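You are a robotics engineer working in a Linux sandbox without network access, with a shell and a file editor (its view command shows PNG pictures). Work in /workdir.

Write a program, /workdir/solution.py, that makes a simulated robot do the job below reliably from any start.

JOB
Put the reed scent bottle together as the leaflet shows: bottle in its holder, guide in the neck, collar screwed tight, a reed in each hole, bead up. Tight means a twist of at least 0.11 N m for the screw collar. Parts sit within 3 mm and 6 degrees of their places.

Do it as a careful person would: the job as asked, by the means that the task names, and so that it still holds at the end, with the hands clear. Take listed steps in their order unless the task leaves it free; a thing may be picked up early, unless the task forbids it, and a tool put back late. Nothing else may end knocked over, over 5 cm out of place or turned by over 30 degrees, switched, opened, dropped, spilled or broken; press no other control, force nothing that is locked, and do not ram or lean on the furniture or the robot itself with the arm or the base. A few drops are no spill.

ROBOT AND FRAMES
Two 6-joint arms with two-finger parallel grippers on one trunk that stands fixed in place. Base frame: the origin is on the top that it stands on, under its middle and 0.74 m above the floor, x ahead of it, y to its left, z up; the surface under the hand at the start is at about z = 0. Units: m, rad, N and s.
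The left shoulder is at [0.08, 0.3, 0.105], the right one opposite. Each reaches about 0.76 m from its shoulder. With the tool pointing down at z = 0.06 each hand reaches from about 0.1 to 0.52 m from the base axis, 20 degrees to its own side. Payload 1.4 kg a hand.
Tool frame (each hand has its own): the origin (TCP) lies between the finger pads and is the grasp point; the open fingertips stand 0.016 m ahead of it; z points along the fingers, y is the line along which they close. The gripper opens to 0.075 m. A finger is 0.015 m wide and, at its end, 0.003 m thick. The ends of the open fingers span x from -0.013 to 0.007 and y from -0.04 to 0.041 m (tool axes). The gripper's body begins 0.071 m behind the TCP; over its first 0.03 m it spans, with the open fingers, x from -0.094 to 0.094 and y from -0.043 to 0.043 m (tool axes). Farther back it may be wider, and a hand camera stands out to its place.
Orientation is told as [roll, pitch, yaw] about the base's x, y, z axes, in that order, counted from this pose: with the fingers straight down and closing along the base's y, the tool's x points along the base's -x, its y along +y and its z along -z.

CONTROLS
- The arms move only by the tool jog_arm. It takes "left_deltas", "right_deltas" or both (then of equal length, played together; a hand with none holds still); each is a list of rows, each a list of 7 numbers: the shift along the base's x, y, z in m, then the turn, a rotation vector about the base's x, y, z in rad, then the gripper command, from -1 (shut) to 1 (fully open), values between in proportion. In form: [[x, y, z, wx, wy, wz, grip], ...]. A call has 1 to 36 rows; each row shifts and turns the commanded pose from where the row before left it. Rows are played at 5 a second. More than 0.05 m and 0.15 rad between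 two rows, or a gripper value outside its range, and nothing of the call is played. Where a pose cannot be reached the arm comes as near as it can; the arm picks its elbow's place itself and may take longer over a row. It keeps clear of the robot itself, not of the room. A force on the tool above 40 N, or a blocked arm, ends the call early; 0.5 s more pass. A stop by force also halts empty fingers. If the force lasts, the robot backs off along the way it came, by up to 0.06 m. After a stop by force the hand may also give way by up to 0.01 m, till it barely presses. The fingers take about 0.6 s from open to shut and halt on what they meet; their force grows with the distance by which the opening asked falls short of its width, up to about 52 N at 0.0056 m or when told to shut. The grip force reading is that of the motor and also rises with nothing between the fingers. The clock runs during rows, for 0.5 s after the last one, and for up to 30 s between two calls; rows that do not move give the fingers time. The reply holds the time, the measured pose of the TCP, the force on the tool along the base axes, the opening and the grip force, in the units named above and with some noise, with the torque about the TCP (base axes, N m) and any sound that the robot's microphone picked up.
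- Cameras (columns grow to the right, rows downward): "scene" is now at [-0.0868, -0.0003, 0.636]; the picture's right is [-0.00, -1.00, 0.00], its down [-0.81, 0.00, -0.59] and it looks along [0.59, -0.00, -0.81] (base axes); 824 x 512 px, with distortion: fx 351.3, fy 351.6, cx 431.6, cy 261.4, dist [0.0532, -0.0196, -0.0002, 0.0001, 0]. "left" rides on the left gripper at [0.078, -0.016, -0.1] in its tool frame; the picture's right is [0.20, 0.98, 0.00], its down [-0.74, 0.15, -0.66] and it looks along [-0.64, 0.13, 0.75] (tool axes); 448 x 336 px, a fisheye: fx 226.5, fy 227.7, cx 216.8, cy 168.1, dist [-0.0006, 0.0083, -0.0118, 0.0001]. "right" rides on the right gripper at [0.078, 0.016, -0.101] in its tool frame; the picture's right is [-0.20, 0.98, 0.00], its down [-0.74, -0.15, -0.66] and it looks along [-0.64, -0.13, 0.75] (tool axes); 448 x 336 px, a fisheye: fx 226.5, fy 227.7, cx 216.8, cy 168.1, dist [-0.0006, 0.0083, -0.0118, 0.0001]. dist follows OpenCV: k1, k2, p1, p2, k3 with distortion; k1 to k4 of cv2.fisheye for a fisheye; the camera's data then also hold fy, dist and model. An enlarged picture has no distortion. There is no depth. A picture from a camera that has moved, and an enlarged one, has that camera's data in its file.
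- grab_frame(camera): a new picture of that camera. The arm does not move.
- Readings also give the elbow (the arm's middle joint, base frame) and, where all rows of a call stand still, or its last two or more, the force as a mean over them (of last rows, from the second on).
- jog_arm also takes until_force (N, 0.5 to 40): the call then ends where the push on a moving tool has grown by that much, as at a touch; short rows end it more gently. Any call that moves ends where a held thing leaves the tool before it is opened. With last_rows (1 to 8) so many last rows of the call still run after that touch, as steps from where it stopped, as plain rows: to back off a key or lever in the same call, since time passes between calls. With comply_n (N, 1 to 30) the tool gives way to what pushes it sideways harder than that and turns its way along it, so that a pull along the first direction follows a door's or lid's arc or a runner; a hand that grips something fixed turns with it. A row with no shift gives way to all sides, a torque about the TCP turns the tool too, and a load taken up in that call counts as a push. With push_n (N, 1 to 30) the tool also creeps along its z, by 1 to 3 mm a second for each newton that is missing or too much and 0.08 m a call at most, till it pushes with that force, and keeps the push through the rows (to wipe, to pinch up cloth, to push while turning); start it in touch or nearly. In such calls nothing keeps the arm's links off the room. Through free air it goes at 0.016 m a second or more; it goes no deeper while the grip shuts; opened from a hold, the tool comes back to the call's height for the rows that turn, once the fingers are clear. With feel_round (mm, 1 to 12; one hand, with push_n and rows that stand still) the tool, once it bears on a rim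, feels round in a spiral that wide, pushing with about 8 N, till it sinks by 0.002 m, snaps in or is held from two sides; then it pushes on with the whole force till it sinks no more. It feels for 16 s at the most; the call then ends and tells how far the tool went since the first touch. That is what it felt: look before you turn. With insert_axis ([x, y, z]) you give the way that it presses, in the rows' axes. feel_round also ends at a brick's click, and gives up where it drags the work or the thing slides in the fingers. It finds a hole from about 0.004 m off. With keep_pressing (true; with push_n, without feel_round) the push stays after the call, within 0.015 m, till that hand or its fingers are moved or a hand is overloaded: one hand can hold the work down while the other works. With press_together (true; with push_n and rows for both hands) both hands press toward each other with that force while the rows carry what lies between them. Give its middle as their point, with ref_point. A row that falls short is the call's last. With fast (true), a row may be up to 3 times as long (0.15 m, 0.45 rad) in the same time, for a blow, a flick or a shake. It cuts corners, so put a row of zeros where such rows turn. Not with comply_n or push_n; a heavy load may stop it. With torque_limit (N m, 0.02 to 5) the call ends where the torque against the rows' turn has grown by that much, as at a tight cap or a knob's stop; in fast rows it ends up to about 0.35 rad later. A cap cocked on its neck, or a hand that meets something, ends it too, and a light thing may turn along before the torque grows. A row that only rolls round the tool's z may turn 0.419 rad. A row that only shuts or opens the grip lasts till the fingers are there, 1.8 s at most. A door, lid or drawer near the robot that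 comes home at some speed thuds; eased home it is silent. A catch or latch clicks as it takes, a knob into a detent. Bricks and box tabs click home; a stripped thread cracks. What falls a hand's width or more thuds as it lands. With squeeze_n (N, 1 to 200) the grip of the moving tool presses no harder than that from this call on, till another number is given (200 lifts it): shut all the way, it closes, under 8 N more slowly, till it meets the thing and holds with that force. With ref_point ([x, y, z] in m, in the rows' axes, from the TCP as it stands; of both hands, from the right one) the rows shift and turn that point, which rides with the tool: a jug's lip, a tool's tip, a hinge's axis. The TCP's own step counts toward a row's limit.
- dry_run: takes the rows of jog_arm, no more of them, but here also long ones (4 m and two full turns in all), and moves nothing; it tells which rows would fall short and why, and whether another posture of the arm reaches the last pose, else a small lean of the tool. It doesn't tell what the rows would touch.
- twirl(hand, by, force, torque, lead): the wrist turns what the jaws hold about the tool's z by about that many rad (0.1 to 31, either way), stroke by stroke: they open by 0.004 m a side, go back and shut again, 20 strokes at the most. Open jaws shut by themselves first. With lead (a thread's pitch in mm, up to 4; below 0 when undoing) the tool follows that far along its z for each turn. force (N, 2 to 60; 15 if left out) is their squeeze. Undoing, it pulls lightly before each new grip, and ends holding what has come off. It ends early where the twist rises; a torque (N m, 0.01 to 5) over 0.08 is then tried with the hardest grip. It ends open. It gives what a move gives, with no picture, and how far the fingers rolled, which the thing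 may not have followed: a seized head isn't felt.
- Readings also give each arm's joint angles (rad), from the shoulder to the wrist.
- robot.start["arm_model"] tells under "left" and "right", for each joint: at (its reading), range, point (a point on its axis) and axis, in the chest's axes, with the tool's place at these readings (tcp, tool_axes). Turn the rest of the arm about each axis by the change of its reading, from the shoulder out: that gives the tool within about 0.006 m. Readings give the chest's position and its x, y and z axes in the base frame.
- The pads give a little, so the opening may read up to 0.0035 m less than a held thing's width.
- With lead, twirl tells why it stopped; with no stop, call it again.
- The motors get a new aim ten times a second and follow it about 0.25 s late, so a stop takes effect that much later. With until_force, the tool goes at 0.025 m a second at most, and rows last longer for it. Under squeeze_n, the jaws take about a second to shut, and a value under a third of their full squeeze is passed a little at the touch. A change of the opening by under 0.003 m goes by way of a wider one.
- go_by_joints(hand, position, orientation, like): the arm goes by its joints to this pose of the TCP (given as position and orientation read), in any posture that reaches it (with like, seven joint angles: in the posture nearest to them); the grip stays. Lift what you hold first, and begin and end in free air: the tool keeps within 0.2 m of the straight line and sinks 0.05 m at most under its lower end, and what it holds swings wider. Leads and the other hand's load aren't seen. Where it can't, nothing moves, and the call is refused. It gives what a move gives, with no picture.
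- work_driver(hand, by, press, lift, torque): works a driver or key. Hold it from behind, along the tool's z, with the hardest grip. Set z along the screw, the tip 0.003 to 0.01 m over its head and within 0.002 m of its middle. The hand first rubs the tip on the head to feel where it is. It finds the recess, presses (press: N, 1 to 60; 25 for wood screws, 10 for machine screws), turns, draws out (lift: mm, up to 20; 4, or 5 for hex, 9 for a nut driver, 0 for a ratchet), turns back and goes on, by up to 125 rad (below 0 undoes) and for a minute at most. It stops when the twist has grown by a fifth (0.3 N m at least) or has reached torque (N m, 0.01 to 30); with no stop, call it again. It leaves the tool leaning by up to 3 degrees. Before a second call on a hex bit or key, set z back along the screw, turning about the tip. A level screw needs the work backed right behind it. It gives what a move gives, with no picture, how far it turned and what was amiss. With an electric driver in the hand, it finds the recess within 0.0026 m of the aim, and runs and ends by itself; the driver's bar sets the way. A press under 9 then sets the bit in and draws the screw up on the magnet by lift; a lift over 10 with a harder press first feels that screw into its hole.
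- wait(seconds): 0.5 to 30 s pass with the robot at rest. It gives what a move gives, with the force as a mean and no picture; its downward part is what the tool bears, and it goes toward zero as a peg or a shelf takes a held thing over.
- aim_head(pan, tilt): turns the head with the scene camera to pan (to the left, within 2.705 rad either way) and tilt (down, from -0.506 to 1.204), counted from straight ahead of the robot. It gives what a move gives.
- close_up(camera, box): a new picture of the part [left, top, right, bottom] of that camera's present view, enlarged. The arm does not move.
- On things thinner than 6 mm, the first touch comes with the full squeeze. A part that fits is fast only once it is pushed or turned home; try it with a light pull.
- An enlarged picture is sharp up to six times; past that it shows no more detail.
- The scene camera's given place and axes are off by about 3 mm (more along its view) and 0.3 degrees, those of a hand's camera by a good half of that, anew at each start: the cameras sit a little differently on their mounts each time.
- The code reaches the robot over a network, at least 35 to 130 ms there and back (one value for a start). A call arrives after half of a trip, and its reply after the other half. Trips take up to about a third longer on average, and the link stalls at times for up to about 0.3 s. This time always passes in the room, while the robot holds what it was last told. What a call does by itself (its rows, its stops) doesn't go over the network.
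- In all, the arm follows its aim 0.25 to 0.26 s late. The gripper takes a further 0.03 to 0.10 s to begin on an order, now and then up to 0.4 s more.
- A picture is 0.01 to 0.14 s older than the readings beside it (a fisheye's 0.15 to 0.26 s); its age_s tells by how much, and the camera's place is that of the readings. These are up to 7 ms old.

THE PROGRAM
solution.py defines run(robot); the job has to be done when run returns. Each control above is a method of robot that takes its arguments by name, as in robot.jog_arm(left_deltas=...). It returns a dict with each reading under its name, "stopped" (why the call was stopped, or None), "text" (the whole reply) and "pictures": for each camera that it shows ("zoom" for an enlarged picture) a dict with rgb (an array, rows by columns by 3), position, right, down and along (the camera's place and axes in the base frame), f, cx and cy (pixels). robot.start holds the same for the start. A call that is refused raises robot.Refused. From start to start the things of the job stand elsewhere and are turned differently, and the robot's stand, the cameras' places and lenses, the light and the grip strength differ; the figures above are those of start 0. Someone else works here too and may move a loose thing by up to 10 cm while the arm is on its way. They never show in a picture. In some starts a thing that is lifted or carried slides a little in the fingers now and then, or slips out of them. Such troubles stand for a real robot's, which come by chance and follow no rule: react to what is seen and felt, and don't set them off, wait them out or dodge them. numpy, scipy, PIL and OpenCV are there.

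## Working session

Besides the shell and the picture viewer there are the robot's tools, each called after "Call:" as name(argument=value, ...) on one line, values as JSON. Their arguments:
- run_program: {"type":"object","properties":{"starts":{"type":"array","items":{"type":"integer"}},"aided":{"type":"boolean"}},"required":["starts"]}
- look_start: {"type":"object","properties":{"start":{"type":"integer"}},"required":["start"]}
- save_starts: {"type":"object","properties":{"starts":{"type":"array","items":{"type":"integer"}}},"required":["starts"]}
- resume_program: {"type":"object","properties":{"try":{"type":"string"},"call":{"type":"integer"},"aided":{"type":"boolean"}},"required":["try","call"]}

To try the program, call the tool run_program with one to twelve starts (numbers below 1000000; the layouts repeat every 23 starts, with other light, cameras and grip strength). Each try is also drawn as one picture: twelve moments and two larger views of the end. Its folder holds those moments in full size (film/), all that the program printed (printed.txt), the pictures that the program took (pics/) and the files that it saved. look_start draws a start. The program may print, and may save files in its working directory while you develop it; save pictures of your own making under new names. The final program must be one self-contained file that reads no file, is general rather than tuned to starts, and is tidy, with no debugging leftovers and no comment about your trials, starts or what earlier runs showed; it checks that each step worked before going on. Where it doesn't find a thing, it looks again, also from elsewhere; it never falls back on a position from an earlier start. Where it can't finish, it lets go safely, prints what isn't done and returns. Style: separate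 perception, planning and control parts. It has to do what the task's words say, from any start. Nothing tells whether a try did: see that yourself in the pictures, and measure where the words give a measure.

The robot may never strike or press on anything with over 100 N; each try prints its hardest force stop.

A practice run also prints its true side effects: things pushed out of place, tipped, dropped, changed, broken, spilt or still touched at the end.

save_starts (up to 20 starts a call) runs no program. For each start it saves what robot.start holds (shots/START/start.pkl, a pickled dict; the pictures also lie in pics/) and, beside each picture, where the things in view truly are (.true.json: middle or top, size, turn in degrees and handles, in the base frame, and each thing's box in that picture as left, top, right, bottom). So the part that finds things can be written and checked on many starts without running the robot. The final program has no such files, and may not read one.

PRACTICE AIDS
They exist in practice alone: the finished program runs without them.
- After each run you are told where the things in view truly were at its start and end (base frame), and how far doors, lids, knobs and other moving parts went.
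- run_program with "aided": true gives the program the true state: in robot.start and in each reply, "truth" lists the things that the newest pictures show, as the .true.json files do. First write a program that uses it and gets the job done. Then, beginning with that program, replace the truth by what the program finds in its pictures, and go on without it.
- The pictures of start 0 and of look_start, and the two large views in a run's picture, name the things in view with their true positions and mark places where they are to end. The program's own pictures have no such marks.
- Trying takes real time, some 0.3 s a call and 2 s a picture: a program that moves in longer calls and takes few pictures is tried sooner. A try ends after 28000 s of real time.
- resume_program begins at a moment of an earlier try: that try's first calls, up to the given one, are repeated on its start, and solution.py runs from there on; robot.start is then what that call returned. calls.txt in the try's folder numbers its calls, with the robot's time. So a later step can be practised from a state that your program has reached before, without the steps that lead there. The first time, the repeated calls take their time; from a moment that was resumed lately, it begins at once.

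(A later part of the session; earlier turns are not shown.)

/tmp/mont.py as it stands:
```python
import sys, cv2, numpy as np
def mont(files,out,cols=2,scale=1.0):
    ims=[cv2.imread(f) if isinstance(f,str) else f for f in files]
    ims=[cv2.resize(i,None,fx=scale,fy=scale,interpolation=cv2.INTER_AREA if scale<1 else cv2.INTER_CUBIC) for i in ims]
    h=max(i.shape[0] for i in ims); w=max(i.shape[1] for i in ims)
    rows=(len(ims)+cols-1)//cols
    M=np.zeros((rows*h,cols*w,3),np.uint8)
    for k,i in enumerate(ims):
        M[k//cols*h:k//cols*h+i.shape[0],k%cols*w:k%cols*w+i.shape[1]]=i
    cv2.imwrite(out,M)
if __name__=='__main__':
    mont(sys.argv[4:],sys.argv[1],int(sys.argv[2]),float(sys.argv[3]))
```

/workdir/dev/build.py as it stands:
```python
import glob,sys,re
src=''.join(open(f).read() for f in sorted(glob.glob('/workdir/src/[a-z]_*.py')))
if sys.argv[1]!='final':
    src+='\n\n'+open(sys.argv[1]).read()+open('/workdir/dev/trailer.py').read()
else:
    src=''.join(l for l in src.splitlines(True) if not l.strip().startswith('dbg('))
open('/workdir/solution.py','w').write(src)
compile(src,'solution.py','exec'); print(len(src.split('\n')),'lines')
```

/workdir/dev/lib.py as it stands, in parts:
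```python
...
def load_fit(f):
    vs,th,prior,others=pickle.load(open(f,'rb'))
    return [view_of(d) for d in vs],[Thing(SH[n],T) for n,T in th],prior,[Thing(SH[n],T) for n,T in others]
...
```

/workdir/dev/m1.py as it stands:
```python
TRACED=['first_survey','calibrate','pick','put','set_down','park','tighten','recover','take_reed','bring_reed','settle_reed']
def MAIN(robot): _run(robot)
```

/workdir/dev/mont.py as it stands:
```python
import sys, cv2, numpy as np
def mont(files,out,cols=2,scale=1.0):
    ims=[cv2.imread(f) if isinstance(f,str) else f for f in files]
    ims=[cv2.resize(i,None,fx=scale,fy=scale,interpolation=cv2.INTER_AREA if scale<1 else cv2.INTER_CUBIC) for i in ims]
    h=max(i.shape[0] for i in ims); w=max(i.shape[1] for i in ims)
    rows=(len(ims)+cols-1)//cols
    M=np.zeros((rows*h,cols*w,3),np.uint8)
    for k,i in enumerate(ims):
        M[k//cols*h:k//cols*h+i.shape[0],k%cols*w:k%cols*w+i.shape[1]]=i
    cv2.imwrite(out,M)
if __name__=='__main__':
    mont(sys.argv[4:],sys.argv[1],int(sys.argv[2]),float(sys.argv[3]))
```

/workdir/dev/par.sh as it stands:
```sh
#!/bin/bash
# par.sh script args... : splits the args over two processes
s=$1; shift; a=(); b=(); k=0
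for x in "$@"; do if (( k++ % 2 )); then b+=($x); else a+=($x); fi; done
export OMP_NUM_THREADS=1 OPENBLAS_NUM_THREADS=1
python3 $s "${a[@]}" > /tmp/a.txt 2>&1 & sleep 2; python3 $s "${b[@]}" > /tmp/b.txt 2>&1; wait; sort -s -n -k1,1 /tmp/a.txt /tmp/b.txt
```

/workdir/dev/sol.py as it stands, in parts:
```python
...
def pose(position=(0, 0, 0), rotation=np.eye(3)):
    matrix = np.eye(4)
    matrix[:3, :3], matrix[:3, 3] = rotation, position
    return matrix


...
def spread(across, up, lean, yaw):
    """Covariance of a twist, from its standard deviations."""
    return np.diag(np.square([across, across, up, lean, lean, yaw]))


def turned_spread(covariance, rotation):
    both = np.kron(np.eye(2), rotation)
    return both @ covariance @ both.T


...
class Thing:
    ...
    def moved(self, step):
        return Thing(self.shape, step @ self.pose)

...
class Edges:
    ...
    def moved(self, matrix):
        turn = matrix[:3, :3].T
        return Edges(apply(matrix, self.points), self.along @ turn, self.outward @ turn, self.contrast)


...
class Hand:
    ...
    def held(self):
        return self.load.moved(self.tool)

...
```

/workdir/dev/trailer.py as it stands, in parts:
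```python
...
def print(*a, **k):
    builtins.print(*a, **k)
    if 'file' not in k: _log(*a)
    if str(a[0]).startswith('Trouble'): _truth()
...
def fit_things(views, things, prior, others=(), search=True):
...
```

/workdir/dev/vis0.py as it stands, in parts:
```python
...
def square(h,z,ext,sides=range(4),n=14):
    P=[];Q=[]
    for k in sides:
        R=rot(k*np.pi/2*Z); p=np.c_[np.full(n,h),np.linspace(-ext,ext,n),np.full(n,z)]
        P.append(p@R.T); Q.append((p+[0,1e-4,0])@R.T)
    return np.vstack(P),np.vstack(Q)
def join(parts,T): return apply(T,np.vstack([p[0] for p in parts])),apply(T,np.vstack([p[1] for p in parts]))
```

View /tmp/m.png

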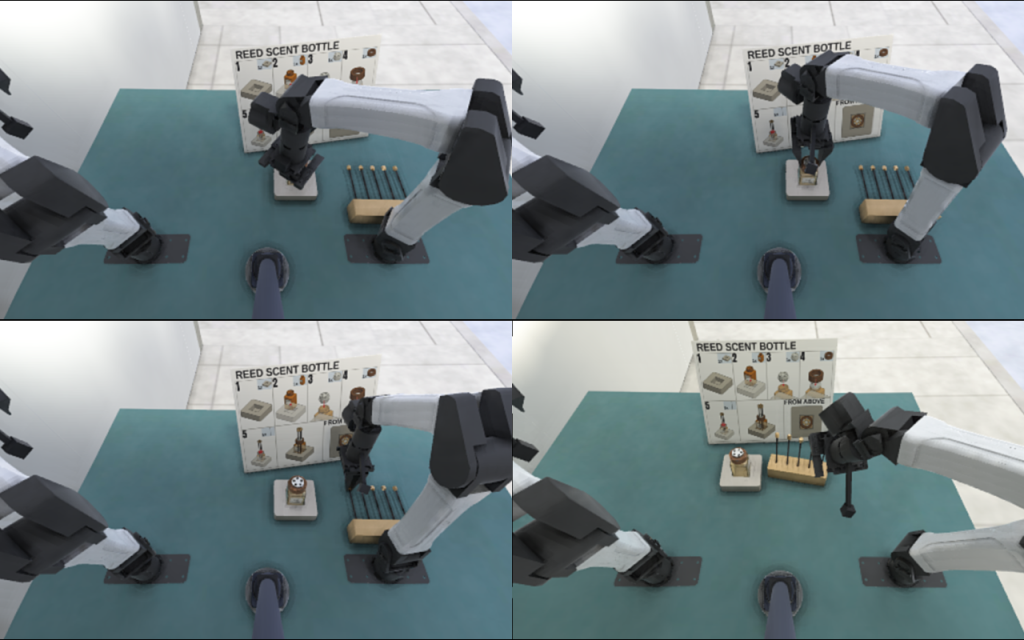

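```bash
cd /workdir/runs; for s in 57 78; do echo "== $s"; awk '/\] pick right|\] pick left/{p++} p>=1' 024_start$s/log.txt | grep -v "line_up" | grep -E "bottle_measure|seen at|Trouble|truth|grip width|bottle_height|\] (bottle|guide|set_down|put|find bottle)" | sed 's/sd \[.*//; s/; guide.*//; s/; reed.*//' | cut -c1-130 | awk '/\] guide/{exit} {print}' | head -48; done
```

```text
== 57
[34 69s]   grip width 49.2 force 43.6
[36 71s]   fit 017_bottle_measure_load q 0.91 n 74 [-1.1 -0.5 -0.4  2.1 -2.7  1.8] 
[36 71s]   fit 018_bottle_measure_load q 0.90 n 73 [-1.1 -0.3 -0.6 -1.1 -5.5  1.9] 
[36 71s] put right bottle 
[38 79s]   fit 020_bottle_measure_load q 0.46 n 37 [ 0.2 -1.2 -0.2 -1.1  1.8  7.3] 
[38 79s]   fit 021_bottle_measure_load q 0.46 n 37 [ 0.8 -1.2 -0.8 -2.1 13.9  4.1] 
[40 81s]   fit 023_bottle_measure_load q 0.35 n 28 [ 0.6 -1.   0.3  1.9 -1.1  1.5] 
[40 81s]   fit 024_bottle_measure_load q 0.41 n 33 [ 0.9 -1.1  0.   2.   7.3  0.6] 
[42 84s]   fit 026_bottle_measure_load q 0.27 n 22 [ 0.5 -1.2  0.1 -0.1 -1.6  3.8] 
[42 84s]   fit 027_bottle_measure_load q 0.28 n 22 [ 0.5 -1.2  0.  -0.  -1.5  3.1] 
[42 84s] Trouble: the bottle is not in the fingers as it was.
[42 84s]    truth bottle [0.35, -0.231, 0.081] -90.0 2
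[43 87s] set_down right bottle 
[51 106s]   fit 029_bottle_height_in_place q 0.07 n 5 [ -0.2   0.   -5.5   5.1 -10.    2. ] 
[56 106s] find bottle  [ 416.7 -376.9   43.6] q 0.91
[62 106s] find bottle  [ 416.7 -376.9   43.6] q 0.91
[62 106s] bottle right 0.0 4.707765845696877 6.28049828019218 None
[71 139s]   grip width 49.5 force 43.4
[73 142s]   fit 044_bottle_measure_load q 0.89 n 72 [ 0.5  0.   0.4  3.6  0.2 -1.2] 
[73 142s]   fit 045_bottle_measure_load q 0.91 n 74 [ 0.5  0.   0.4  4.4  0.3 -1.1] 
[73 142s] put right bottle 
[75 148s]   fit 047_bottle_measure_load q 0.41 n 34 [-0.5 -0.3 -0.6  1.2  3.7  4.7] 
[75 148s]   fit 048_bottle_measure_load q 0.43 n 36 [-0.1 -0.3 -1.2  1.6 12.1  0.6] 
[77 150s]   fit 050_bottle_measure_load q 0.39 n 32 [-0.2 -0.7 -0.4  2.2 -0.1  3.5] 
[77 150s]   fit 051_bottle_measure_load q 0.38 n 31 [-0.1 -0.7 -0.6  2.3  3.3  2.9] 
[81 156s]   fit 053_bottle_measure_load q 0.40 n 32 [-0.8 -1.  -0.7  2.   0.3  4.8] 
[81 156s]   fit 054_bottle_measure_load q 0.71 n 59 [-1.4 -1.1 -0.7 -1.2 15.9  4.5] 
[83 158s]   fit 056_bottle_measure_load q 0.49 n 40 [ 0.9  0.3 -0.   2.5 -5.   2.7] 
[83 158s]   fit 057_bottle_measure_load q 0.46 n 38 [  0.5   0.2   0.1   3.9 -16.7   0.3] 
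[86 164s] seen at [1.4 0.5 0.3]
[90 173s]   fit 059_bottle_height_in_place q 0.78 n 59 [ -0.1  -0.4   0.5   9.4   7.9 -47.3] 
== 78
[34 76s]   grip width 49.7 force 41.5
[36 78s]   fit 017_bottle_measure_load q 0.20 n 16 [-0.  -0.1 -0.  -2.4  1.5  0.1] 
[36 78s]   fit 018_bottle_measure_load q 0.33 n 27 [ -1.5   2.1   1.5 -31.6  -0.7  -6.1] 
[36 78s] put left bottle 
[38 87s]   fit 020_bottle_measure_load q 0.31 n 24 [-0.5  0.2 -0.1 -1.4 -1.   3. ] 
[38 87s]   fit 021_bottle_measure_load q 0.38 n 30 [-0.5 -0.6  0.6 52.5 -4.2  0.2] 
[40 90s]   fit 023_bottle_measure_load q 0.33 n 26 [-0.8  0.7  0.2  3.9  0.5  3.1] 
[40 90s]   fit 024_bottle_measure_load q 0.40 n 32 [ -0.6  -0.3  -1.5 113.7  -1.6  -0.6] 
[49 103s]   fit 026_bottle_measure_load q 0.03 n 2 [-0.5  0.1 -0.1  0.3 -0.5  1.5] 
[49 103s]   fit 027_bottle_measure_load q 0.13 n 11 [ -0.9   8.1   1.5 356.1  -0.9  10.3] 
[49 103s] Trouble: the bottle is not in the fingers as it was.
[49 103s]    truth bottle [0.3, 0.064, 0.061] -180.0 38
[50 106s] set_down left bottle 
[58 126s]   fit 029_bottle_height_in_place q 0.13 n 9 [ 0.  -0.6 -1.2 -4.1  4.2 -5.2] 
[63 126s] find bottle  [248.7 237.9  44.1] q 0.39
[64 126s] find bottle  [270.2 237.1  44. ] q 0.19
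[65 126s] find bottle lies [267.5 235.7  25. ] q 0.62
[71 126s] find bottle  [270.3 237.1  44. ] q 0.20
[72 126s] find bottle  [234.1 225.8  44. ] q 0.21
[73 126s] find bottle lies [267.4 235.7  25. ] q 0.59
[73 126s] bottle left 1.57 0.009664210057246126 -0.7853981633974484 [120.  60.  25.]
[83 180s]   grip width 49.9 force 40.9
[85 182s]   fit 052_bottle_measure_load q 0.35 n 29 [ 0.1 -0.3 -0.2  0.8  0.9  1. ] 
[85 182s]   fit 053_bottle_measure_load q 0.77 n 64 [ 0.8  0.7  0.1  0.6 -5.5 -3.4] 
[85 182s] set_down left bottle 
[93 204s] find bottle  [100.1  71.9  44. ] q 0.31
[94 204s] find bottle lies [122.1  62.1  24.8] q 0.72
[95 204s] find bottle lies [122.2  62.1  24.9] q 0.69
[96 204s] find bottle lies [ 360.  -224.6   25. ] q 0.19
[96 204s] bottle right 1.0 -0.7714639239015466 1.5707963267948966 [120.  60.  44.]
[116 263s]   grip width 51.0 force 41.0
[118 266s]   fit 066_bottle_measure_load q 0.18 n 14 [-0.2 -0.2 -0.1  4.  -2.6  9.2] 
[118 266s]   fit 067_bottle_measure_load q 0.44 n 35 [-2.1  2.1 -0.5 38.5 31.2 13.5] 
[118 266s] set_down right bottle 
[127 296s] find bottle  [111.3  66.2  44. ] q 0.76
[128 296s] find bottle lies [125.9  70.3  25. ] q 0.24
[128 296s] bottle left 0.0 4.766309366910317 4.7091191450145224 None
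[135 327s]   grip width 49.7 force 41.4
[137 330s]   fit 074_bottle_measure_load q 0.77 n 62 [ 0.1  0.1  0.1 -0.6  8.8 -0.6] 
[137 330s]   fit 075_bottle_measure_load q 0.78 n 63 [ 0.1  0.1  0.1 -1.5  8.8 -1.2] 
[137 330s] put left bottle 
[139 334s]   fit 077_bottle_measure_load q 0.55 n 44 [ 0.6  0.1  0.2  0.2  2.3 -3.3] 
[139 334s]   fit 078_bottle_measure_load q 0.57 n 46 [ 0.5  0.2  0.3 -1.2  2.  -4.1] 
[141 337s]   fit 080_bottle_measure_load q 0.56 n 46 [ 0.5  0.2 -0.1 -2.   3.1 -2.4] 
[141 337s]   fit 081_bottle_measure_load q 0.64 n 53 [  0.5   0.   -3.  -21.2   1.3  -0.7] 
[145 342s]   fit 083_bottle_measure_load q 0.54 n 44 [-0.1  0.1 -0.2 -0.5  2.4 -4.2] 
[145 342s]   fit 084_bottle_measure_load q 0.62 n 53 [  0.   -0.1  -3.9 -18.4  -0.8   0.4] 
[149 350s] seen at [ 0.3  0.2 -0. ]
```

```bash
cd /workdir/runs; python3 ../dev/mont.py /tmp/m.png 4 .7 024_start78/dbg/01[58]*_0.jpg 024_start78/dbg/02[17]*_0.jpg 024_start57/dbg/01[57]*_0.jpg 024_start57/dbg/02[06]*_0.jpg; ls 024_start78/dbg/01[3-8]*jpg; awk '$1>=28 && $1<=50' 024_start78/moves.txt | sed 's/bias.*F//' | cut -c1-150;  sed -n '/\] pick left/,/put left/p' 024_start78/log.txt | head -9 | cut -c1-180
```

```text
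024_start78/dbg/013_holder_register_0.jpg
024_start78/dbg/014_holder_register_0.jpg
024_start78/dbg/015_bottle_register_0.jpg
024_start78/dbg/016_bottle_register_0.jpg
024_start78/dbg/017_bottle_measure_load_0.jpg
024_start78/dbg/018_bottle_measure_load_0.jpg
28 left 0 17 want [1291.8 -548.7  575.1  117.5 -142.3  413.9] miss [-4.8  0.7  4.6  2.7  2.6  3.2]  [1.0, 0.8, 1.1]
30 left 0 7 want [   5.2    9.8  176.1 -172.7   10.3  -14.9] miss [-3.6  2.6 -0.6  6.   0.2 -2.2]  [-0.3, -0.5, 0.8]
32 left 0 4 want [ -3.7  22.4  66.6 -79.   -1.2  -6.2] miss [-0.6 -4.1 -1.7  3.7 -1.4 -2.2]  [-0.1, 0.2, 0.6]
33 left 0 2 want [ 0.  -6.5  0.   0.  -2.9 -9.4] miss [ 0.   1.4 -0.4  1.5  3.5  0.6]  [0.5, 0.9, -0.3]
35 left 0 7 want [  -0.1  -25.3 -164.5  189.8    0.     0.1] miss [  3.9   3.  -17.9   7.7  -1.2  -2.8]  [-2.1, -0.8, -2.8]
37 left 0 32 want [-1415.    714.5  -735.      0.8   -15.5 -1844. ] miss [-10.2  18.6   7.4 -45.1 -13.1   7.2]  [-0.9, 1.2, 1.9]
39 left 0 4 want [-17.6  23.   47.6 -95.8 -16.2  11.6] miss [ -8.3  25.2  41.7 -82.2 -16.7   7.3]  [2.0, -1.4, 13.6]
41 left 0 2 want [   0.     0.    71.6 -111.8  -31.8    0. ] miss [  2.2  20.5  44.5 -82.4 -30.4  -1.3]  [1.3, -0.3, 17.1]
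42 left 0 2 want [  0.   25.7  39.9 -78.8 -27.1   0. ] miss [ 9.8 21.3 18.5  2.5 17.5 -5.9]  [1.2, -1.0, 9.3]
43 left 0 2 want [ 0.  19.9 20.6  0.  33.   4. ] miss [ 5.6 11.8 11.4 29.  29.9 -8.3]  [-0.5, -3.3, 8.3]
44 left 0 2 want [ 0.  20.5  0.  39.  38.7 -3.7] miss [ 6.  10.6  1.5 45.9 37.3 -4.6]  [-0.2, -3.5, 7.6]
45 left 0 2 want [ 14.7  10.9   0.   47.9  22.8 -11.5] miss [ 14.5   7.8  -0.1  49.8  25.8 -10.2]  [-0.1, -3.4, 9.8]
46 left 0 2 want [ 14.5   7.8   0.   49.8  25.8 -10.3] miss [13.9  8.  -1.2 50.7 25.9 -9.7]  [-0.6, -4.8, 9.5]
47 left 0 2 want [13.9  7.2  0.  49.6 25.9 -9.8] miss [12.8  1.2  4.4 47.8 28.3 -9.5]  [-2.2, -4.0, 10.3]
48 left 0 2 want [12.9  4.6  0.  51.7 28.2 -9.5] miss [11.6  5.  -0.5 51.8 28.3 -8.2]  [-1.7, -6.5, 11.1]
50 left 1 6 want [   0.2    0.7 -159.7  159.    -0.    -0.2] miss [-16.1 -41.1 -41.5 -18.3 -39.6  11.6]  [-2.6, 1.8, -2.4]
[26 61s] pick left bottle  
[29 67s]   fit 015_bottle_register q 0.77 n 84 [-3.8  2.  -1.7  5.6 13.6 -7.9] sd [0.1 0.1 0.3 2.6 2.8 4.9]
[31 70s]   fit 016_bottle_register q 0.73 n 83 [ 0.1  0.   0.3 -2.7  2.8 -4.1] sd [0.1 0.1 0.2 2.8 2.4 4.2]
[33 74s]   line_up 1 calls [-0.1 -0.4  1.1 -0.1 -2.5 -2.8] -> [-0.8  0.2 -0.2  0.3  8.6  7.2]
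[34 76s]   grip width 49.7 force 41.5
[36 78s]   fit 017_bottle_measure_load q 0.20 n 16 [-0.  -0.1 -0.  -2.4  1.5  0.1] sd [0.3 0.3 0.5 5.4 4.7 8. ]
[36 78s]   fit 018_bottle_measure_load q 0.33 n 27 [ -1.5   2.1   1.5 -31.6  -0.7  -6.1] sd [ 0.1  0.3  0.9 14.2  5.   6.3]
[36 78s] put left bottle 
[73 126s] pick left bottle  
```

View /tmp/m.png

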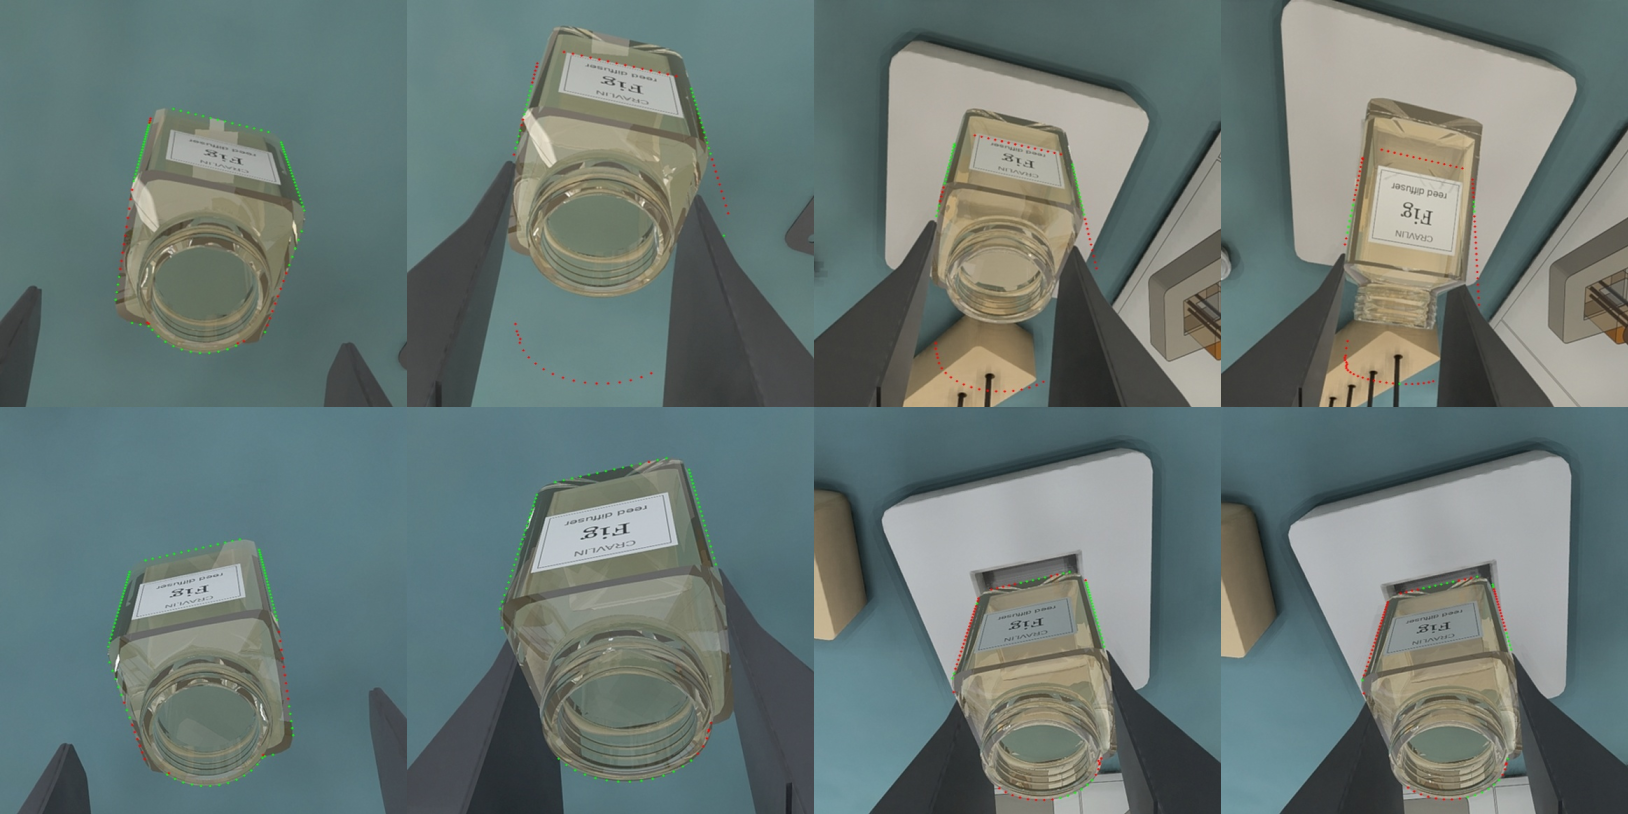

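```bash
cd /workdir/dev; cat > t40.py <<'E'
from lib import *
def scan(view,held,toolR):
    out=[]
    prior=turned_spread(np.diag(np.square([0.001,0.0005,0.001,0.005,0.025,0.008])),toolR)+spread(0,.001,0,0)
    for d in np.arange(-.003,.031,.003):
        t=held.moved(pose(-d*Z)); f=fit_things([view],[t],prior,search=False)
        out.append((d,f))
    return out
for s in sys.argv[1:]:
    d=glob.glob('/workdir/runs/'+s)[0]
    fs=sorted(glob.glob(d+'/dbg/*bottle_measure_load.pkl'))[::2][:4]
    for f in fs:
        vs,th,prior,others=load_fit(f); v=vs[0]
        # tool rotation from the prior's axes
        w,V=np.linalg.eigh(prior[3:,3:]); R=V[:,[0,1,2]]
        if np.linalg.det(R)<0: R[:,0]*=-1
        t=time.time(); o=scan(v,th[0],R)
        k=max(range(len(o)),key=lambda k:o[k][1].found)
        print(s[2:3]+s[9:],f.split('/')[-1][:3],' '.join('%2d'%x[1].found for x in o),'| best %.0f q %.2f'%(1000*(o[k][0]-o[k][1].twist[2]),o[k][1].quality),(o[k][1].twist*1000)[[0,1,3,4]].round(0),flush=True)
E
./par.sh t40.py 024_start{48,57,58,65,75,78,79,85,89,91} 023_start{46,57,61,67,51,52} | sort
```

```text
346 017 69 63 48 44 43 41 40 38 34 31 31 27 | best -1 q 0.84 [ 0.  0.  0. -4.]
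346 020 41 57 62 59 47 47 40 42 33 39 39 31 | best 4 q 0.75 [  1.   0.   0. -11.]
346 023 50 59 61 58 41 38 38 40 36 35 32 30 | best 2 q 0.73 [-0.  0. -3. -4.]
346 026 51 51 59 43 45 42 43 42 37 33 32 30 | best 2 q 0.70 [ -0.   0.  -1. -12.]
351 027 50 58 48 44 40 40 40 37 34 29 27 29 | best 0 q 0.71 [ 0. -0. 11. -2.]
351 030 45 61 47 43 45 39 47 45 31 29 28 25 | best -0 q 0.74 [ 0.  0.  1. 22.]
351 033 41 53 38 45 28 43 41 16 29 32 29 28 | best -0 q 0.65 [-0.  1.  5. 17.]
351 036 31 49 37 44 39 38 22 34 33 29 28 27 | best -0 q 0.58 [-0.  1.  5. 22.]
352 023 23 62 37 33 23 23 27 22 20 20 19 16 | best -0 q 0.76 [-1.  0. -2.  5.]
352 026 66 66 52 54 55 51 46 44 37 37 31 24 | best -1 q 0.80 [ 1. -1.  5.  4.]
352 029 42 34 51 58 49 46 44 40 37 35 33 28 | best 5 q 0.67 [  0.  -1. -15.   1.]
352 032 53 55 38 50 58 49 46 45 40 40 35 33 | best 8 q 0.67 [  0.  -1. -24.  -3.]
357 017 74 73 59 45 42 39 41 36 35  3  4  4 | best 0 q 0.93 [-1. -0. -0. -7.]
357 020 13 57 57 50  5 28 26 24 25 17  7 11 | best 4 q 0.68 [  0.  -1.  -1. -26.]
357 023 29 54 50 38 15 19 25 27  2  4  3  7 | best 3 q 0.64 [  0.  -1.   2. -29.]
357 026 47 56 50 47 40 45 23 12 32 31  4  4 | best 4 q 0.66 [  0.  -1.   3. -30.]
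361 025 44 57 59 47 44 43 35 35 31 29 33 26 | best 2 q 0.70 [ -0.  -1.  19. -13.]
361 028 33 51 49 50 51 44 42 38 40 37 40 30 | best 3 q 0.61 [  1.  -1.  -0. -12.]
361 031 33 50 44 33 34 32 27 27 29 30 27 27 | best 4 q 0.60 [  1.  -0.   1. -10.]
361 034 27 28 35 36 28 24 22 22 25 25 21 19 | best 4 q 0.43 [  2.  -1.  -0. -27.]
367 031 45 57 67 50 45 44 43 42 41 40 36 34 | best 2 q 0.81 [-0.  0. 19.  9.]
367 034 40 42 51 50 25 42 27 50 47 46 35 31 | best 4 q 0.62 [  2.  -1.   1. -15.]
367 037 38 38 50 50 44 46 48 45 40 37 31 32 | best 4 q 0.61 [  2.  -1.   0. -13.]
367 040 29 35 26 23 24 21 19 26 16 30 13 11 | best 0 q 0.42 [  0.   0.   2. -14.]
448 019 50 57 59 21 44 42 20 20 19 22 17 20 | best 3 q 0.70 [  1.  -0.  19. -18.]
448 022 48 52 49 56 53 44 34 44 39 37 36 32 | best 8 q 0.66 [  1.   0.   1. -10.]
448 025 47 55 43 52 52 41 48 48 51 51 35 36 | best 1 q 0.68 [ 1. -0.  0. -7.]
448 028 46 44 47 50 48 46 48 46 48 32 23 22 | best 7 q 0.60 [  1.  -0.   1. -15.]
457 017 73 72 60 56 46 39 41  3  3 11  2  0 | best 0 q 0.90 [-1. -0.  1. -4.]
457 020 36 39 16 39 19 14 17 12 11  9  9 12 | best 1 q 0.49 [ 1. -1. -2. 10.]
457 023 21 28 35 13  8  8 10  7  3  5  6  5 | best 0 q 0.44 [ 1. -1.  2. 11.]
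457 026 22 21 10 27  8 25 23  9  2  2  4  2 | best 7 q 0.32 [-0. -1.  4.  3.]
458 017 77 75 52 40 47 44 42 39 37 34 32 31 | best -1 q 0.95 [ 0. -1.  0.  3.]
458 020 51 66 56 54 46 41 41 32 36 31 43 43 | best -0 q 0.80 [-1. -0.  1. -1.]
458 023 54 49 54 45 56 55 39 36 37 38 35 35 | best 9 q 0.67 [ -1.  -0.  -0. -16.]
458 026 51 59 55 48 47 54 54 52 36 34 30 31 | best -0 q 0.72 [-0. -0.  2. -5.]
465 019 47 63 54 44 41 40 40 37 36 33 32 30 | best 0 q 0.77 [ 0. -0.  8. -1.]
465 022 36 36 37 39 44 37 36 36 30 33 27 35 | best 9 q 0.52 [ 0.  1. -5.  6.]
465 025 37 31 37 36 39 38 43 30 30 33 27 26 | best 15 q 0.49 [0. 1. 8. 3.]
465 028 43 38 43 49 45 38 43 44 33 31 31 27 | best 5 q 0.58 [ 1.  1. 22. -1.]
475 017 64 65 30 30 27 27 27 29 23 22 16 15 | best -0 q 0.79 [-0. -0. -3.  0.]
475 020 41 59 50 49 51 51 52 38 36 35 34 31 | best 0 q 0.72 [-0.  0. 16.  2.]
475 023 40 63 56 56 49 43 43 38 33 31 29 27 | best 1 q 0.76 [-1.  1. 11.  1.]
475 026 40 58 49 52 51 43 44 40 35 32 32 29 | best 0 q 0.71 [-0.  1. 13.  0.]
478 017 16 17 18 25 22 22 35 36 28 48 31 25 | best 24 q 0.53 [-1.  1. 12.  3.]
478 020 28 29 31 33 36 27 34 30 35 55 54 63 | best 28 q 0.64 [-0.  1. 64. -4.]
478 023 24 27 27 29 28 27 30 32 31 43 34 25 | best 25 q 0.45 [ -1.   1. -19.  -4.]
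478 026  1  3  4  8  5  3  6  8  9  9 10 11 | best 30 q 0.11 [ -1.  -0. -11.   4.]
479 019 45 59 43 39 35 36 35 32 30 30 25 22 | best -0 q 0.72 [ 0. -0.  5. -7.]
479 022 39 61 47 47 35 32 38 36 35 31 28 25 | best -0 q 0.73 [-1.  0.  1.  8.]
479 025 39 54 47 39 38 31 28 28 28 26 24 22 | best -0 q 0.65 [-1. -0.  3.  8.]
479 028 33 53 49 37 34 34 33 34 30 32 29 26 | best -0 q 0.64 [-1.  0.  3.  7.]
485 017 49 70 67 49 48 46 43 41 39 37 34 32 | best 0 q 0.85 [ 0.  1. -2. -1.]
485 020 47 48 62 59 38 47 38 34 35 35 37 29 | best 3 q 0.74 [  0.  -0. -25.  -4.]
485 023 46 49 56 54 48 43 45 38 33 33 29 26 | best 3 q 0.67 [-0.  0. -7. -1.]
489 027 38 58 59 43 45 42 39 38 38 31 30 28 | best 2 q 0.70 [  1.  -1.  11. -15.]
489 030 62 61 58 45 46 43 45 46 46 41 38 35 | best 1 q 0.75 [ 1.  0.  1. -9.]
489 033 57 56 44 42 44 41 39 37 29 30 28 26 | best 1 q 0.70 [ 0.  0. -0. -7.]
489 036 61 59 49 37 35 38 38 39 32 27 25 23 | best 1 q 0.74 [ 1.  0.  0. -4.]
491 031 63 61 59 49 45 44 41 39 37 33 31 30 | best -0 q 0.79 [ 1.  0. -3. -3.]
491 034 43 54 51 52 42 37 42 41 38 31 33 26 | best 0 q 0.68 [ 1. -0.  6.  7.]
491 037 41 49 41 45 33 33 38 36 38 33 31 30 | best 0 q 0.60 [1. 0. 4. 7.]
```

```bash
cd /workdir; wc -l src/*.py dev/trailer.py dev/m1.py dev/build.py; cat src/a_geometry.py
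```

```text
   338 src/a_geometry.py
   600 src/b_perception.py
   245 src/b_watch.py
   318 src/c_planning.py
   323 src/c_plans.py
   220 src/d_control.py
   449 src/e_job.py
   124 dev/trailer.py
     2 dev/m1.py
     8 dev/build.py
  2627 total
"""Puts a reed scent bottle together: bottle, guide, collar, then five reeds.

The arms' readings are a few millimetres and degrees off, so every part is
measured in pictures against a model of its shape, and each picture of a hand
camera also corrects the model of that arm.

Parts of this file: geometry and shapes, perception, planning, control, the job.
Lengths are in metres and angles in radians; poses are 4 x 4 matrices.
"""
import heapq
import itertools
from contextlib import suppress
from dataclasses import dataclass, field

import cv2
import numpy as np
from scipy.spatial.distance import cdist
from scipy.spatial.transform import Rotation

# =============================================================================
# Geometry and shapes
# =============================================================================

X, Y, Z = np.eye(3)
DOWN = np.diag([-1.0, 1.0, -1.0])


class Trouble(Exception):
    """A step did not work out; the job may try it again."""


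def rot(vector):
    return cv2.Rodrigues(np.asarray(vector, float).reshape(3))[0]


def rotvec(rotation):
    return Rotation.from_matrix(rotation).as_rotvec()


def pose(position=(0, 0, 0), rotation=np.eye(3)):
    matrix = np.eye(4)
    matrix[:3, :3], matrix[:3, 3] = rotation, position
    return matrix


def upright(position, yaw=0.0):
    return pose(position, rot(yaw * Z))


def inv(matrix):
    return pose(-matrix[:3, :3].T @ matrix[:3, 3], matrix[:3, :3].T)


def apply(matrix, points):
    return np.asarray(points) @ matrix[:3, :3].T + matrix[:3, 3]


def shifted(matrix, shift):
    return pose(shift) @ matrix


def twisted(matrix, twist, centre):
    """The pose turned about a point by twist[3:] and shifted by twist[:3]."""
    turn = rot(twist[3:])
    return pose(centre + twist[:3] - turn @ centre, turn) @ matrix


def twist_between(start, end, centre):
    step = end @ inv(start)
    return np.r_[apply(step, centre) - centre, rotvec(step[:3, :3])]


def unit(vectors):
    return vectors / (np.linalg.norm(vectors, axis=-1, keepdims=True) + 1e-12)


def wrap(angle, period=2 * np.pi):
    return (angle + period / 2) % period - period / 2


def heading(angle):
    return np.array([np.cos(angle), np.sin(angle), 0.0])


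def azimuth(vector):
    return np.arctan2(vector[1], vector[0])


def lean_of(matrix):
    return np.arccos(np.clip(matrix[2, 2], -1, 1))


def lies(matrix):
    return lean_of(matrix) > np.pi / 4


def spread(across, up, lean, yaw):
    """Covariance of a twist, from its standard deviations."""
    return np.diag(np.square([across, across, up, lean, lean, yaw]))


def turned_spread(covariance, rotation):
    both = np.kron(np.eye(2), rotation)
    return both @ covariance @ both.T


@dataclass(frozen=True)
class Prism:
    """A rounded rectangle swept along z; a cylinder where it has no straight sides."""
    radius: float
    bottom: float
    top: float
    half_x: float = 0.0
    half_y: float = 0.0

    def distance(self, points):
        x = np.abs(points[..., 0]) - self.half_x
        y = np.abs(points[..., 1]) - self.half_y
        side = np.hypot(np.maximum(x, 0), np.maximum(y, 0)) - self.radius
        ends = np.maximum(self.bottom - points[..., 2], points[..., 2] - self.top)
        return np.hypot(np.maximum(side, 0), np.maximum(ends, 0)) + np.minimum(np.maximum(side, ends), 0)


# How the inside of an edge differs from its outside, as weights on a view's
# channels: brightness, warmth, yellowness and the faint tint of the glass.
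BRIGHTER = (1.0, 0, 0, 0)
DARKER = (-1.0, 0, 0, 0)
WARMER = (0, 2.0, 0, 0)
COOLER = (0, -2.0, 0, 0)
WOODEN = (0, 1.0, 1.0, 0)
PALE = (0.5, 1.0, 0, 0)
TINTED = (0, 0, 0, 2.0)


@dataclass(frozen=True)
class Ring:
    """A level edge; side tells which part of it shows: 'all', 'near' or 'far'."""
    radius: float
    z: float
    contrast: tuple
    side: str = 'all'
    half_x: float = 0.0
    half_y: float = 0.0
    centre: tuple = (0.0, 0.0)
    sunken: bool = False


@dataclass(frozen=True, eq=False)
class Shape:
    """A thing's body, the contrast of each prism's outline and its other edges."""
    name: str
    prisms: tuple
    outlines: tuple
    rings: tuple = ()
    period: float = 0.0         # turn after which it looks the same; 0 for a round thing
    colour: tuple = (0, 0, 0)   # brightness, warmth and yellowness over the table's

    @property
    def height(self):
        return max(prism.top for prism in self.prisms)

    @property
    def reach(self):
        return max(np.hypot(p.half_x, p.half_y) + p.radius for p in self.prisms)

    def distance(self, points):
        return np.min([prism.distance(points) for prism in self.prisms], axis=0)


@dataclass(eq=False)
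class Thing:
    shape: Shape
    pose: np.ndarray = field(repr=False)

    @property
    def position(self):
        return self.pose[:3, 3]

    @property
    def axis(self):
        return self.pose[:3, 2]

    @property
    def middle(self):
        return apply(self.pose, self.shape.height / 2 * Z)

    @property
    def yaw(self):
        return azimuth(self.pose[:3, 0])

    @property
    def hull(self):
        return apply(self.pose, hull_points(self.shape))

    def distance(self, points):
        return self.shape.distance(apply(inv(self.pose), points))

    def moved(self, step):
        return Thing(self.shape, step @ self.pose)

    def turned(self, angle):
        """The thing turned about the upright line through its middle."""
        return Thing(self.shape, twisted(self.pose, np.r_[0, 0, 0, angle * Z], self.middle))


def on_table(shape, place, on_side=False):
    """A thing that stands or lies on the table with its middle over a place."""
    if not on_side:
        return Thing(shape, upright(place))
    half_width = max(prism.half_y + prism.radius for prism in shape.prisms)
    return Thing(shape, pose(place + half_width * Z + shape.height / 2 * Y, rot(np.pi / 2 * X)))


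def hull_points(shape):
    """Points round a shape's surface."""
    ways = np.array([heading(angle) for angle in np.arange(8) * np.pi / 4])
    return np.vstack([np.sign(ways.round(6)) * [p.half_x, p.half_y, 0] + p.radius * ways + z * Z for p in shape.prisms
                      for z in np.linspace(p.bottom, p.top, 2 + int((p.top - p.bottom) / 0.03))])


REED_COUNT = 5
REED_PITCH = 0.034          # between the holes of the rack
REED_LENGTH = 0.161
BEAD_MIDDLE = 0.1533        # above the reed's tip
RACK_FLOOR = 0.008
SOCKET_FLOOR = 0.012
BOTTLE_FLOOR = 0.006
GUIDE_FLANGE = (0.0095, 0.012)
HOLES = np.array([0.01045 * heading(k * 2 * np.pi / REED_COUNT) + 0.022 * Z for k in range(REED_COUNT)])
LEAFLET_LEAN = 0.52

HOLDER = Shape(
    'holder', (Prism(0.008, 0.0026, 0.032, 0.052, 0.052),), (PALE,),
    (Ring(0.008, 0.032, BRIGHTER, 'near', 0.052, 0.052),
     Ring(0.003, 0.0302, DARKER, 'all', 0.0226, 0.0226, sunken=True)),
    np.pi / 2, (0.56, 0.31, 0.05))
BOTTLE = Shape(
    'bottle', (Prism(0.005, 0.0006, 0.0678, 0.020, 0.020), Prism(0.004, 0.0678, 0.071, 0.0175, 0.0175),
               Prism(0.0187, 0.071, 0.085), Prism(0.0177, 0.085, 0.088)), (TINTED, None, TINTED, TINTED),
    (), np.pi / 2, (0.08, 0.29, 0.24))
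GUIDE = Shape(
    'guide', (Prism(0.0126, 0, 0.002), Prism(0.0146, 0.002, GUIDE_FLANGE[0]), Prism(0.0185, *GUIDE_FLANGE),
              Prism(0.0155, GUIDE_FLANGE[1], 0.022)), (None, None, PALE, None),
    (Ring(0.0155, 0.022, BRIGHTER),)
    + tuple(Ring(0.00427, 0.022, DARKER, centre=tuple(hole[:2])) for hole in HOLES)
    + tuple(Ring(0.0026, 0.0204, DARKER, 'far', centre=tuple(hole[:2]), sunken=True) for hole in HOLES),
    2 * np.pi / REED_COUNT, (0.55, 0.28, 0.02))
COLLAR = Shape(
    'collar', (Prism(0.02445, 0.001, 0.0174), Prism(0.0229, 0.0174, 0.019)), (WARMER, WARMER),
    (Ring(0.02445, 0.0174, BRIGHTER, 'near'), Ring(0.0162, 0.019, DARKER, 'far'), Ring(0.0162, 0.019, COOLER, 'near')),
    0.0, (-0.25, 0.52, 0.22))
RACK = Shape(
    'rack', (Prism(0.005, 0, 0.044, 0.085, 0.025),), (WOODEN,),
    (Ring(0.005, 0.044, BRIGHTER, 'near', 0.085, 0.025),), np.pi, (0.25, 0.44, 0.30))
REED = Shape(
    'reed', (Prism(0.0022, 0, 0.1456), Prism(0.003, 0.1456, 0.1485), Prism(0.0054, 0.1485, 0.158),
             Prism(0.003, 0.158, REED_LENGTH)), (DARKER, None, WOODEN, WOODEN), (), 0.0, (0.3, 0.44, 0.30))
LEAFLET = Shape('leaflet', (Prism(0.002, 0, 0.303, 0.0, 0.208),), (WARMER,), (), 2 * np.pi, (0.5, 0.31, 0.07))


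@dataclass(frozen=True, eq=False)
class Part:
    """How a part is held, and how it goes into its place."""
    shape: Shape
    width: float        # between the fingers
    slimmest: float     # the opening under which it is not held any more
    opening: float      # of the fingers as they come down round it
    tip_height: float   # of the fingertips over its foot
    reach: float        # from the TCP on to its axis
    squeeze: float
    seat: float         # height of its foot once it is set in place
    rim: float          # how far over its seat the close fit begins
    clear: float        # how far over its seat it is clear of what is there

    def grip(self, tilt):
        """The tool's pose in the frame of the part."""
        height = self.tip_height + (0.016 - self.reach) * np.cos(tilt) + 0.006 * abs(np.sin(tilt))
        return pose(height * Z, rot(-tilt * Y) @ DOWN) @ pose(-self.reach * Z)


NECK_TOP = SOCKET_FLOOR + BOTTLE.height
THREAD_PITCH = 0.003
THREAD_TURN = 4 * np.pi     # from the collar's seat till it is tight
THREAD_DEPTH = THREAD_PITCH * THREAD_TURN / (2 * np.pi)
THE_BOTTLE = Part(BOTTLE, 0.050, 0.045, 0.075, 0.040, 0.004, 45, SOCKET_FLOOR, 0.018, 0.020)
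THE_GUIDE = Part(GUIDE, 0.031, 0.026, 0.052, 0.014, 0.0115, 20, NECK_TOP - GUIDE_FLANGE[0], 0.008, 0.0095)
THE_COLLAR = Part(COLLAR, 0.049, 0.044, 0.068, 0.005, 0.0115, 25, NECK_TOP - 0.0055, 0.007, 0.018)
A_REED = Part(REED, 0.011, 0.002, 0.028, 0.1455, 0.008, 8, SOCKET_FLOOR + BOTTLE_FLOOR, 0.0955, 0.0955)
PARTS = (THE_BOTTLE, THE_GUIDE, THE_COLLAR)
PART_OF = {part.shape: part for part in (*PARTS, A_REED)}


class World:
    """What is known of the things."""

    def __init__(self):
        self.things = {}        # by shape, where each was last seen
        self.assembled = []     # the shapes that are in place
        self.reeds = []         # those still to be fetched
        self.placed = {}        # the reeds in the guide, by the number of their hole
        self.table_sides = -0.4, 0.4    # in y; a wall may stand beyond them

    def __getitem__(self, shape):
        return self.things[shape]

    def others(self, *left_out):
        things = [*self.things.values(), *self.reeds, *self.placed.values()]
        return [thing for thing in things if thing not in left_out and thing.shape not in left_out]

    def note(self, seen):
        """Takes in where a thing is seen; what is in the holder or the guide goes along with it."""
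        shape, before = seen.shape, self.things.get(seen.shape)
        if before is not None and (shape is HOLDER or shape is GUIDE and GUIDE in self.assembled):
            seen = Thing(shape, upright([*seen.position[:2], before.position[2]],
                                        before.yaw + wrap(seen.yaw - before.yaw, shape.period)))
            step = seen.pose @ inv(before.pose)
            self.things.update({inner: self[inner].moved(step) for inner in self.assembled if shape is HOLDER})
            self.placed = {hole: reed.moved(step) for hole, reed in self.placed.items()}
        self.things[shape] = seen

    @property
    def guide_top(self):
        return apply(self[GUIDE].pose, GUIDE.height * Z)

    def hole(self, number):
        return apply(self[GUIDE].pose, HOLES[number])

    def reed_in(self, number):
        return Thing(REED, upright([*self.hole(number)[:2], A_REED.seat]))

    def is_racked(self, reed):
        return self[RACK].distance(apply(reed.pose, 0.015 * Z)) < 0

    def is_on_table(self, shape):
        """Whether a part was last seen away from the holder."""
        return shape in self.things and np.hypot(*(self[shape].middle - self[HOLDER].middle)[:2]) > 0.04
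```

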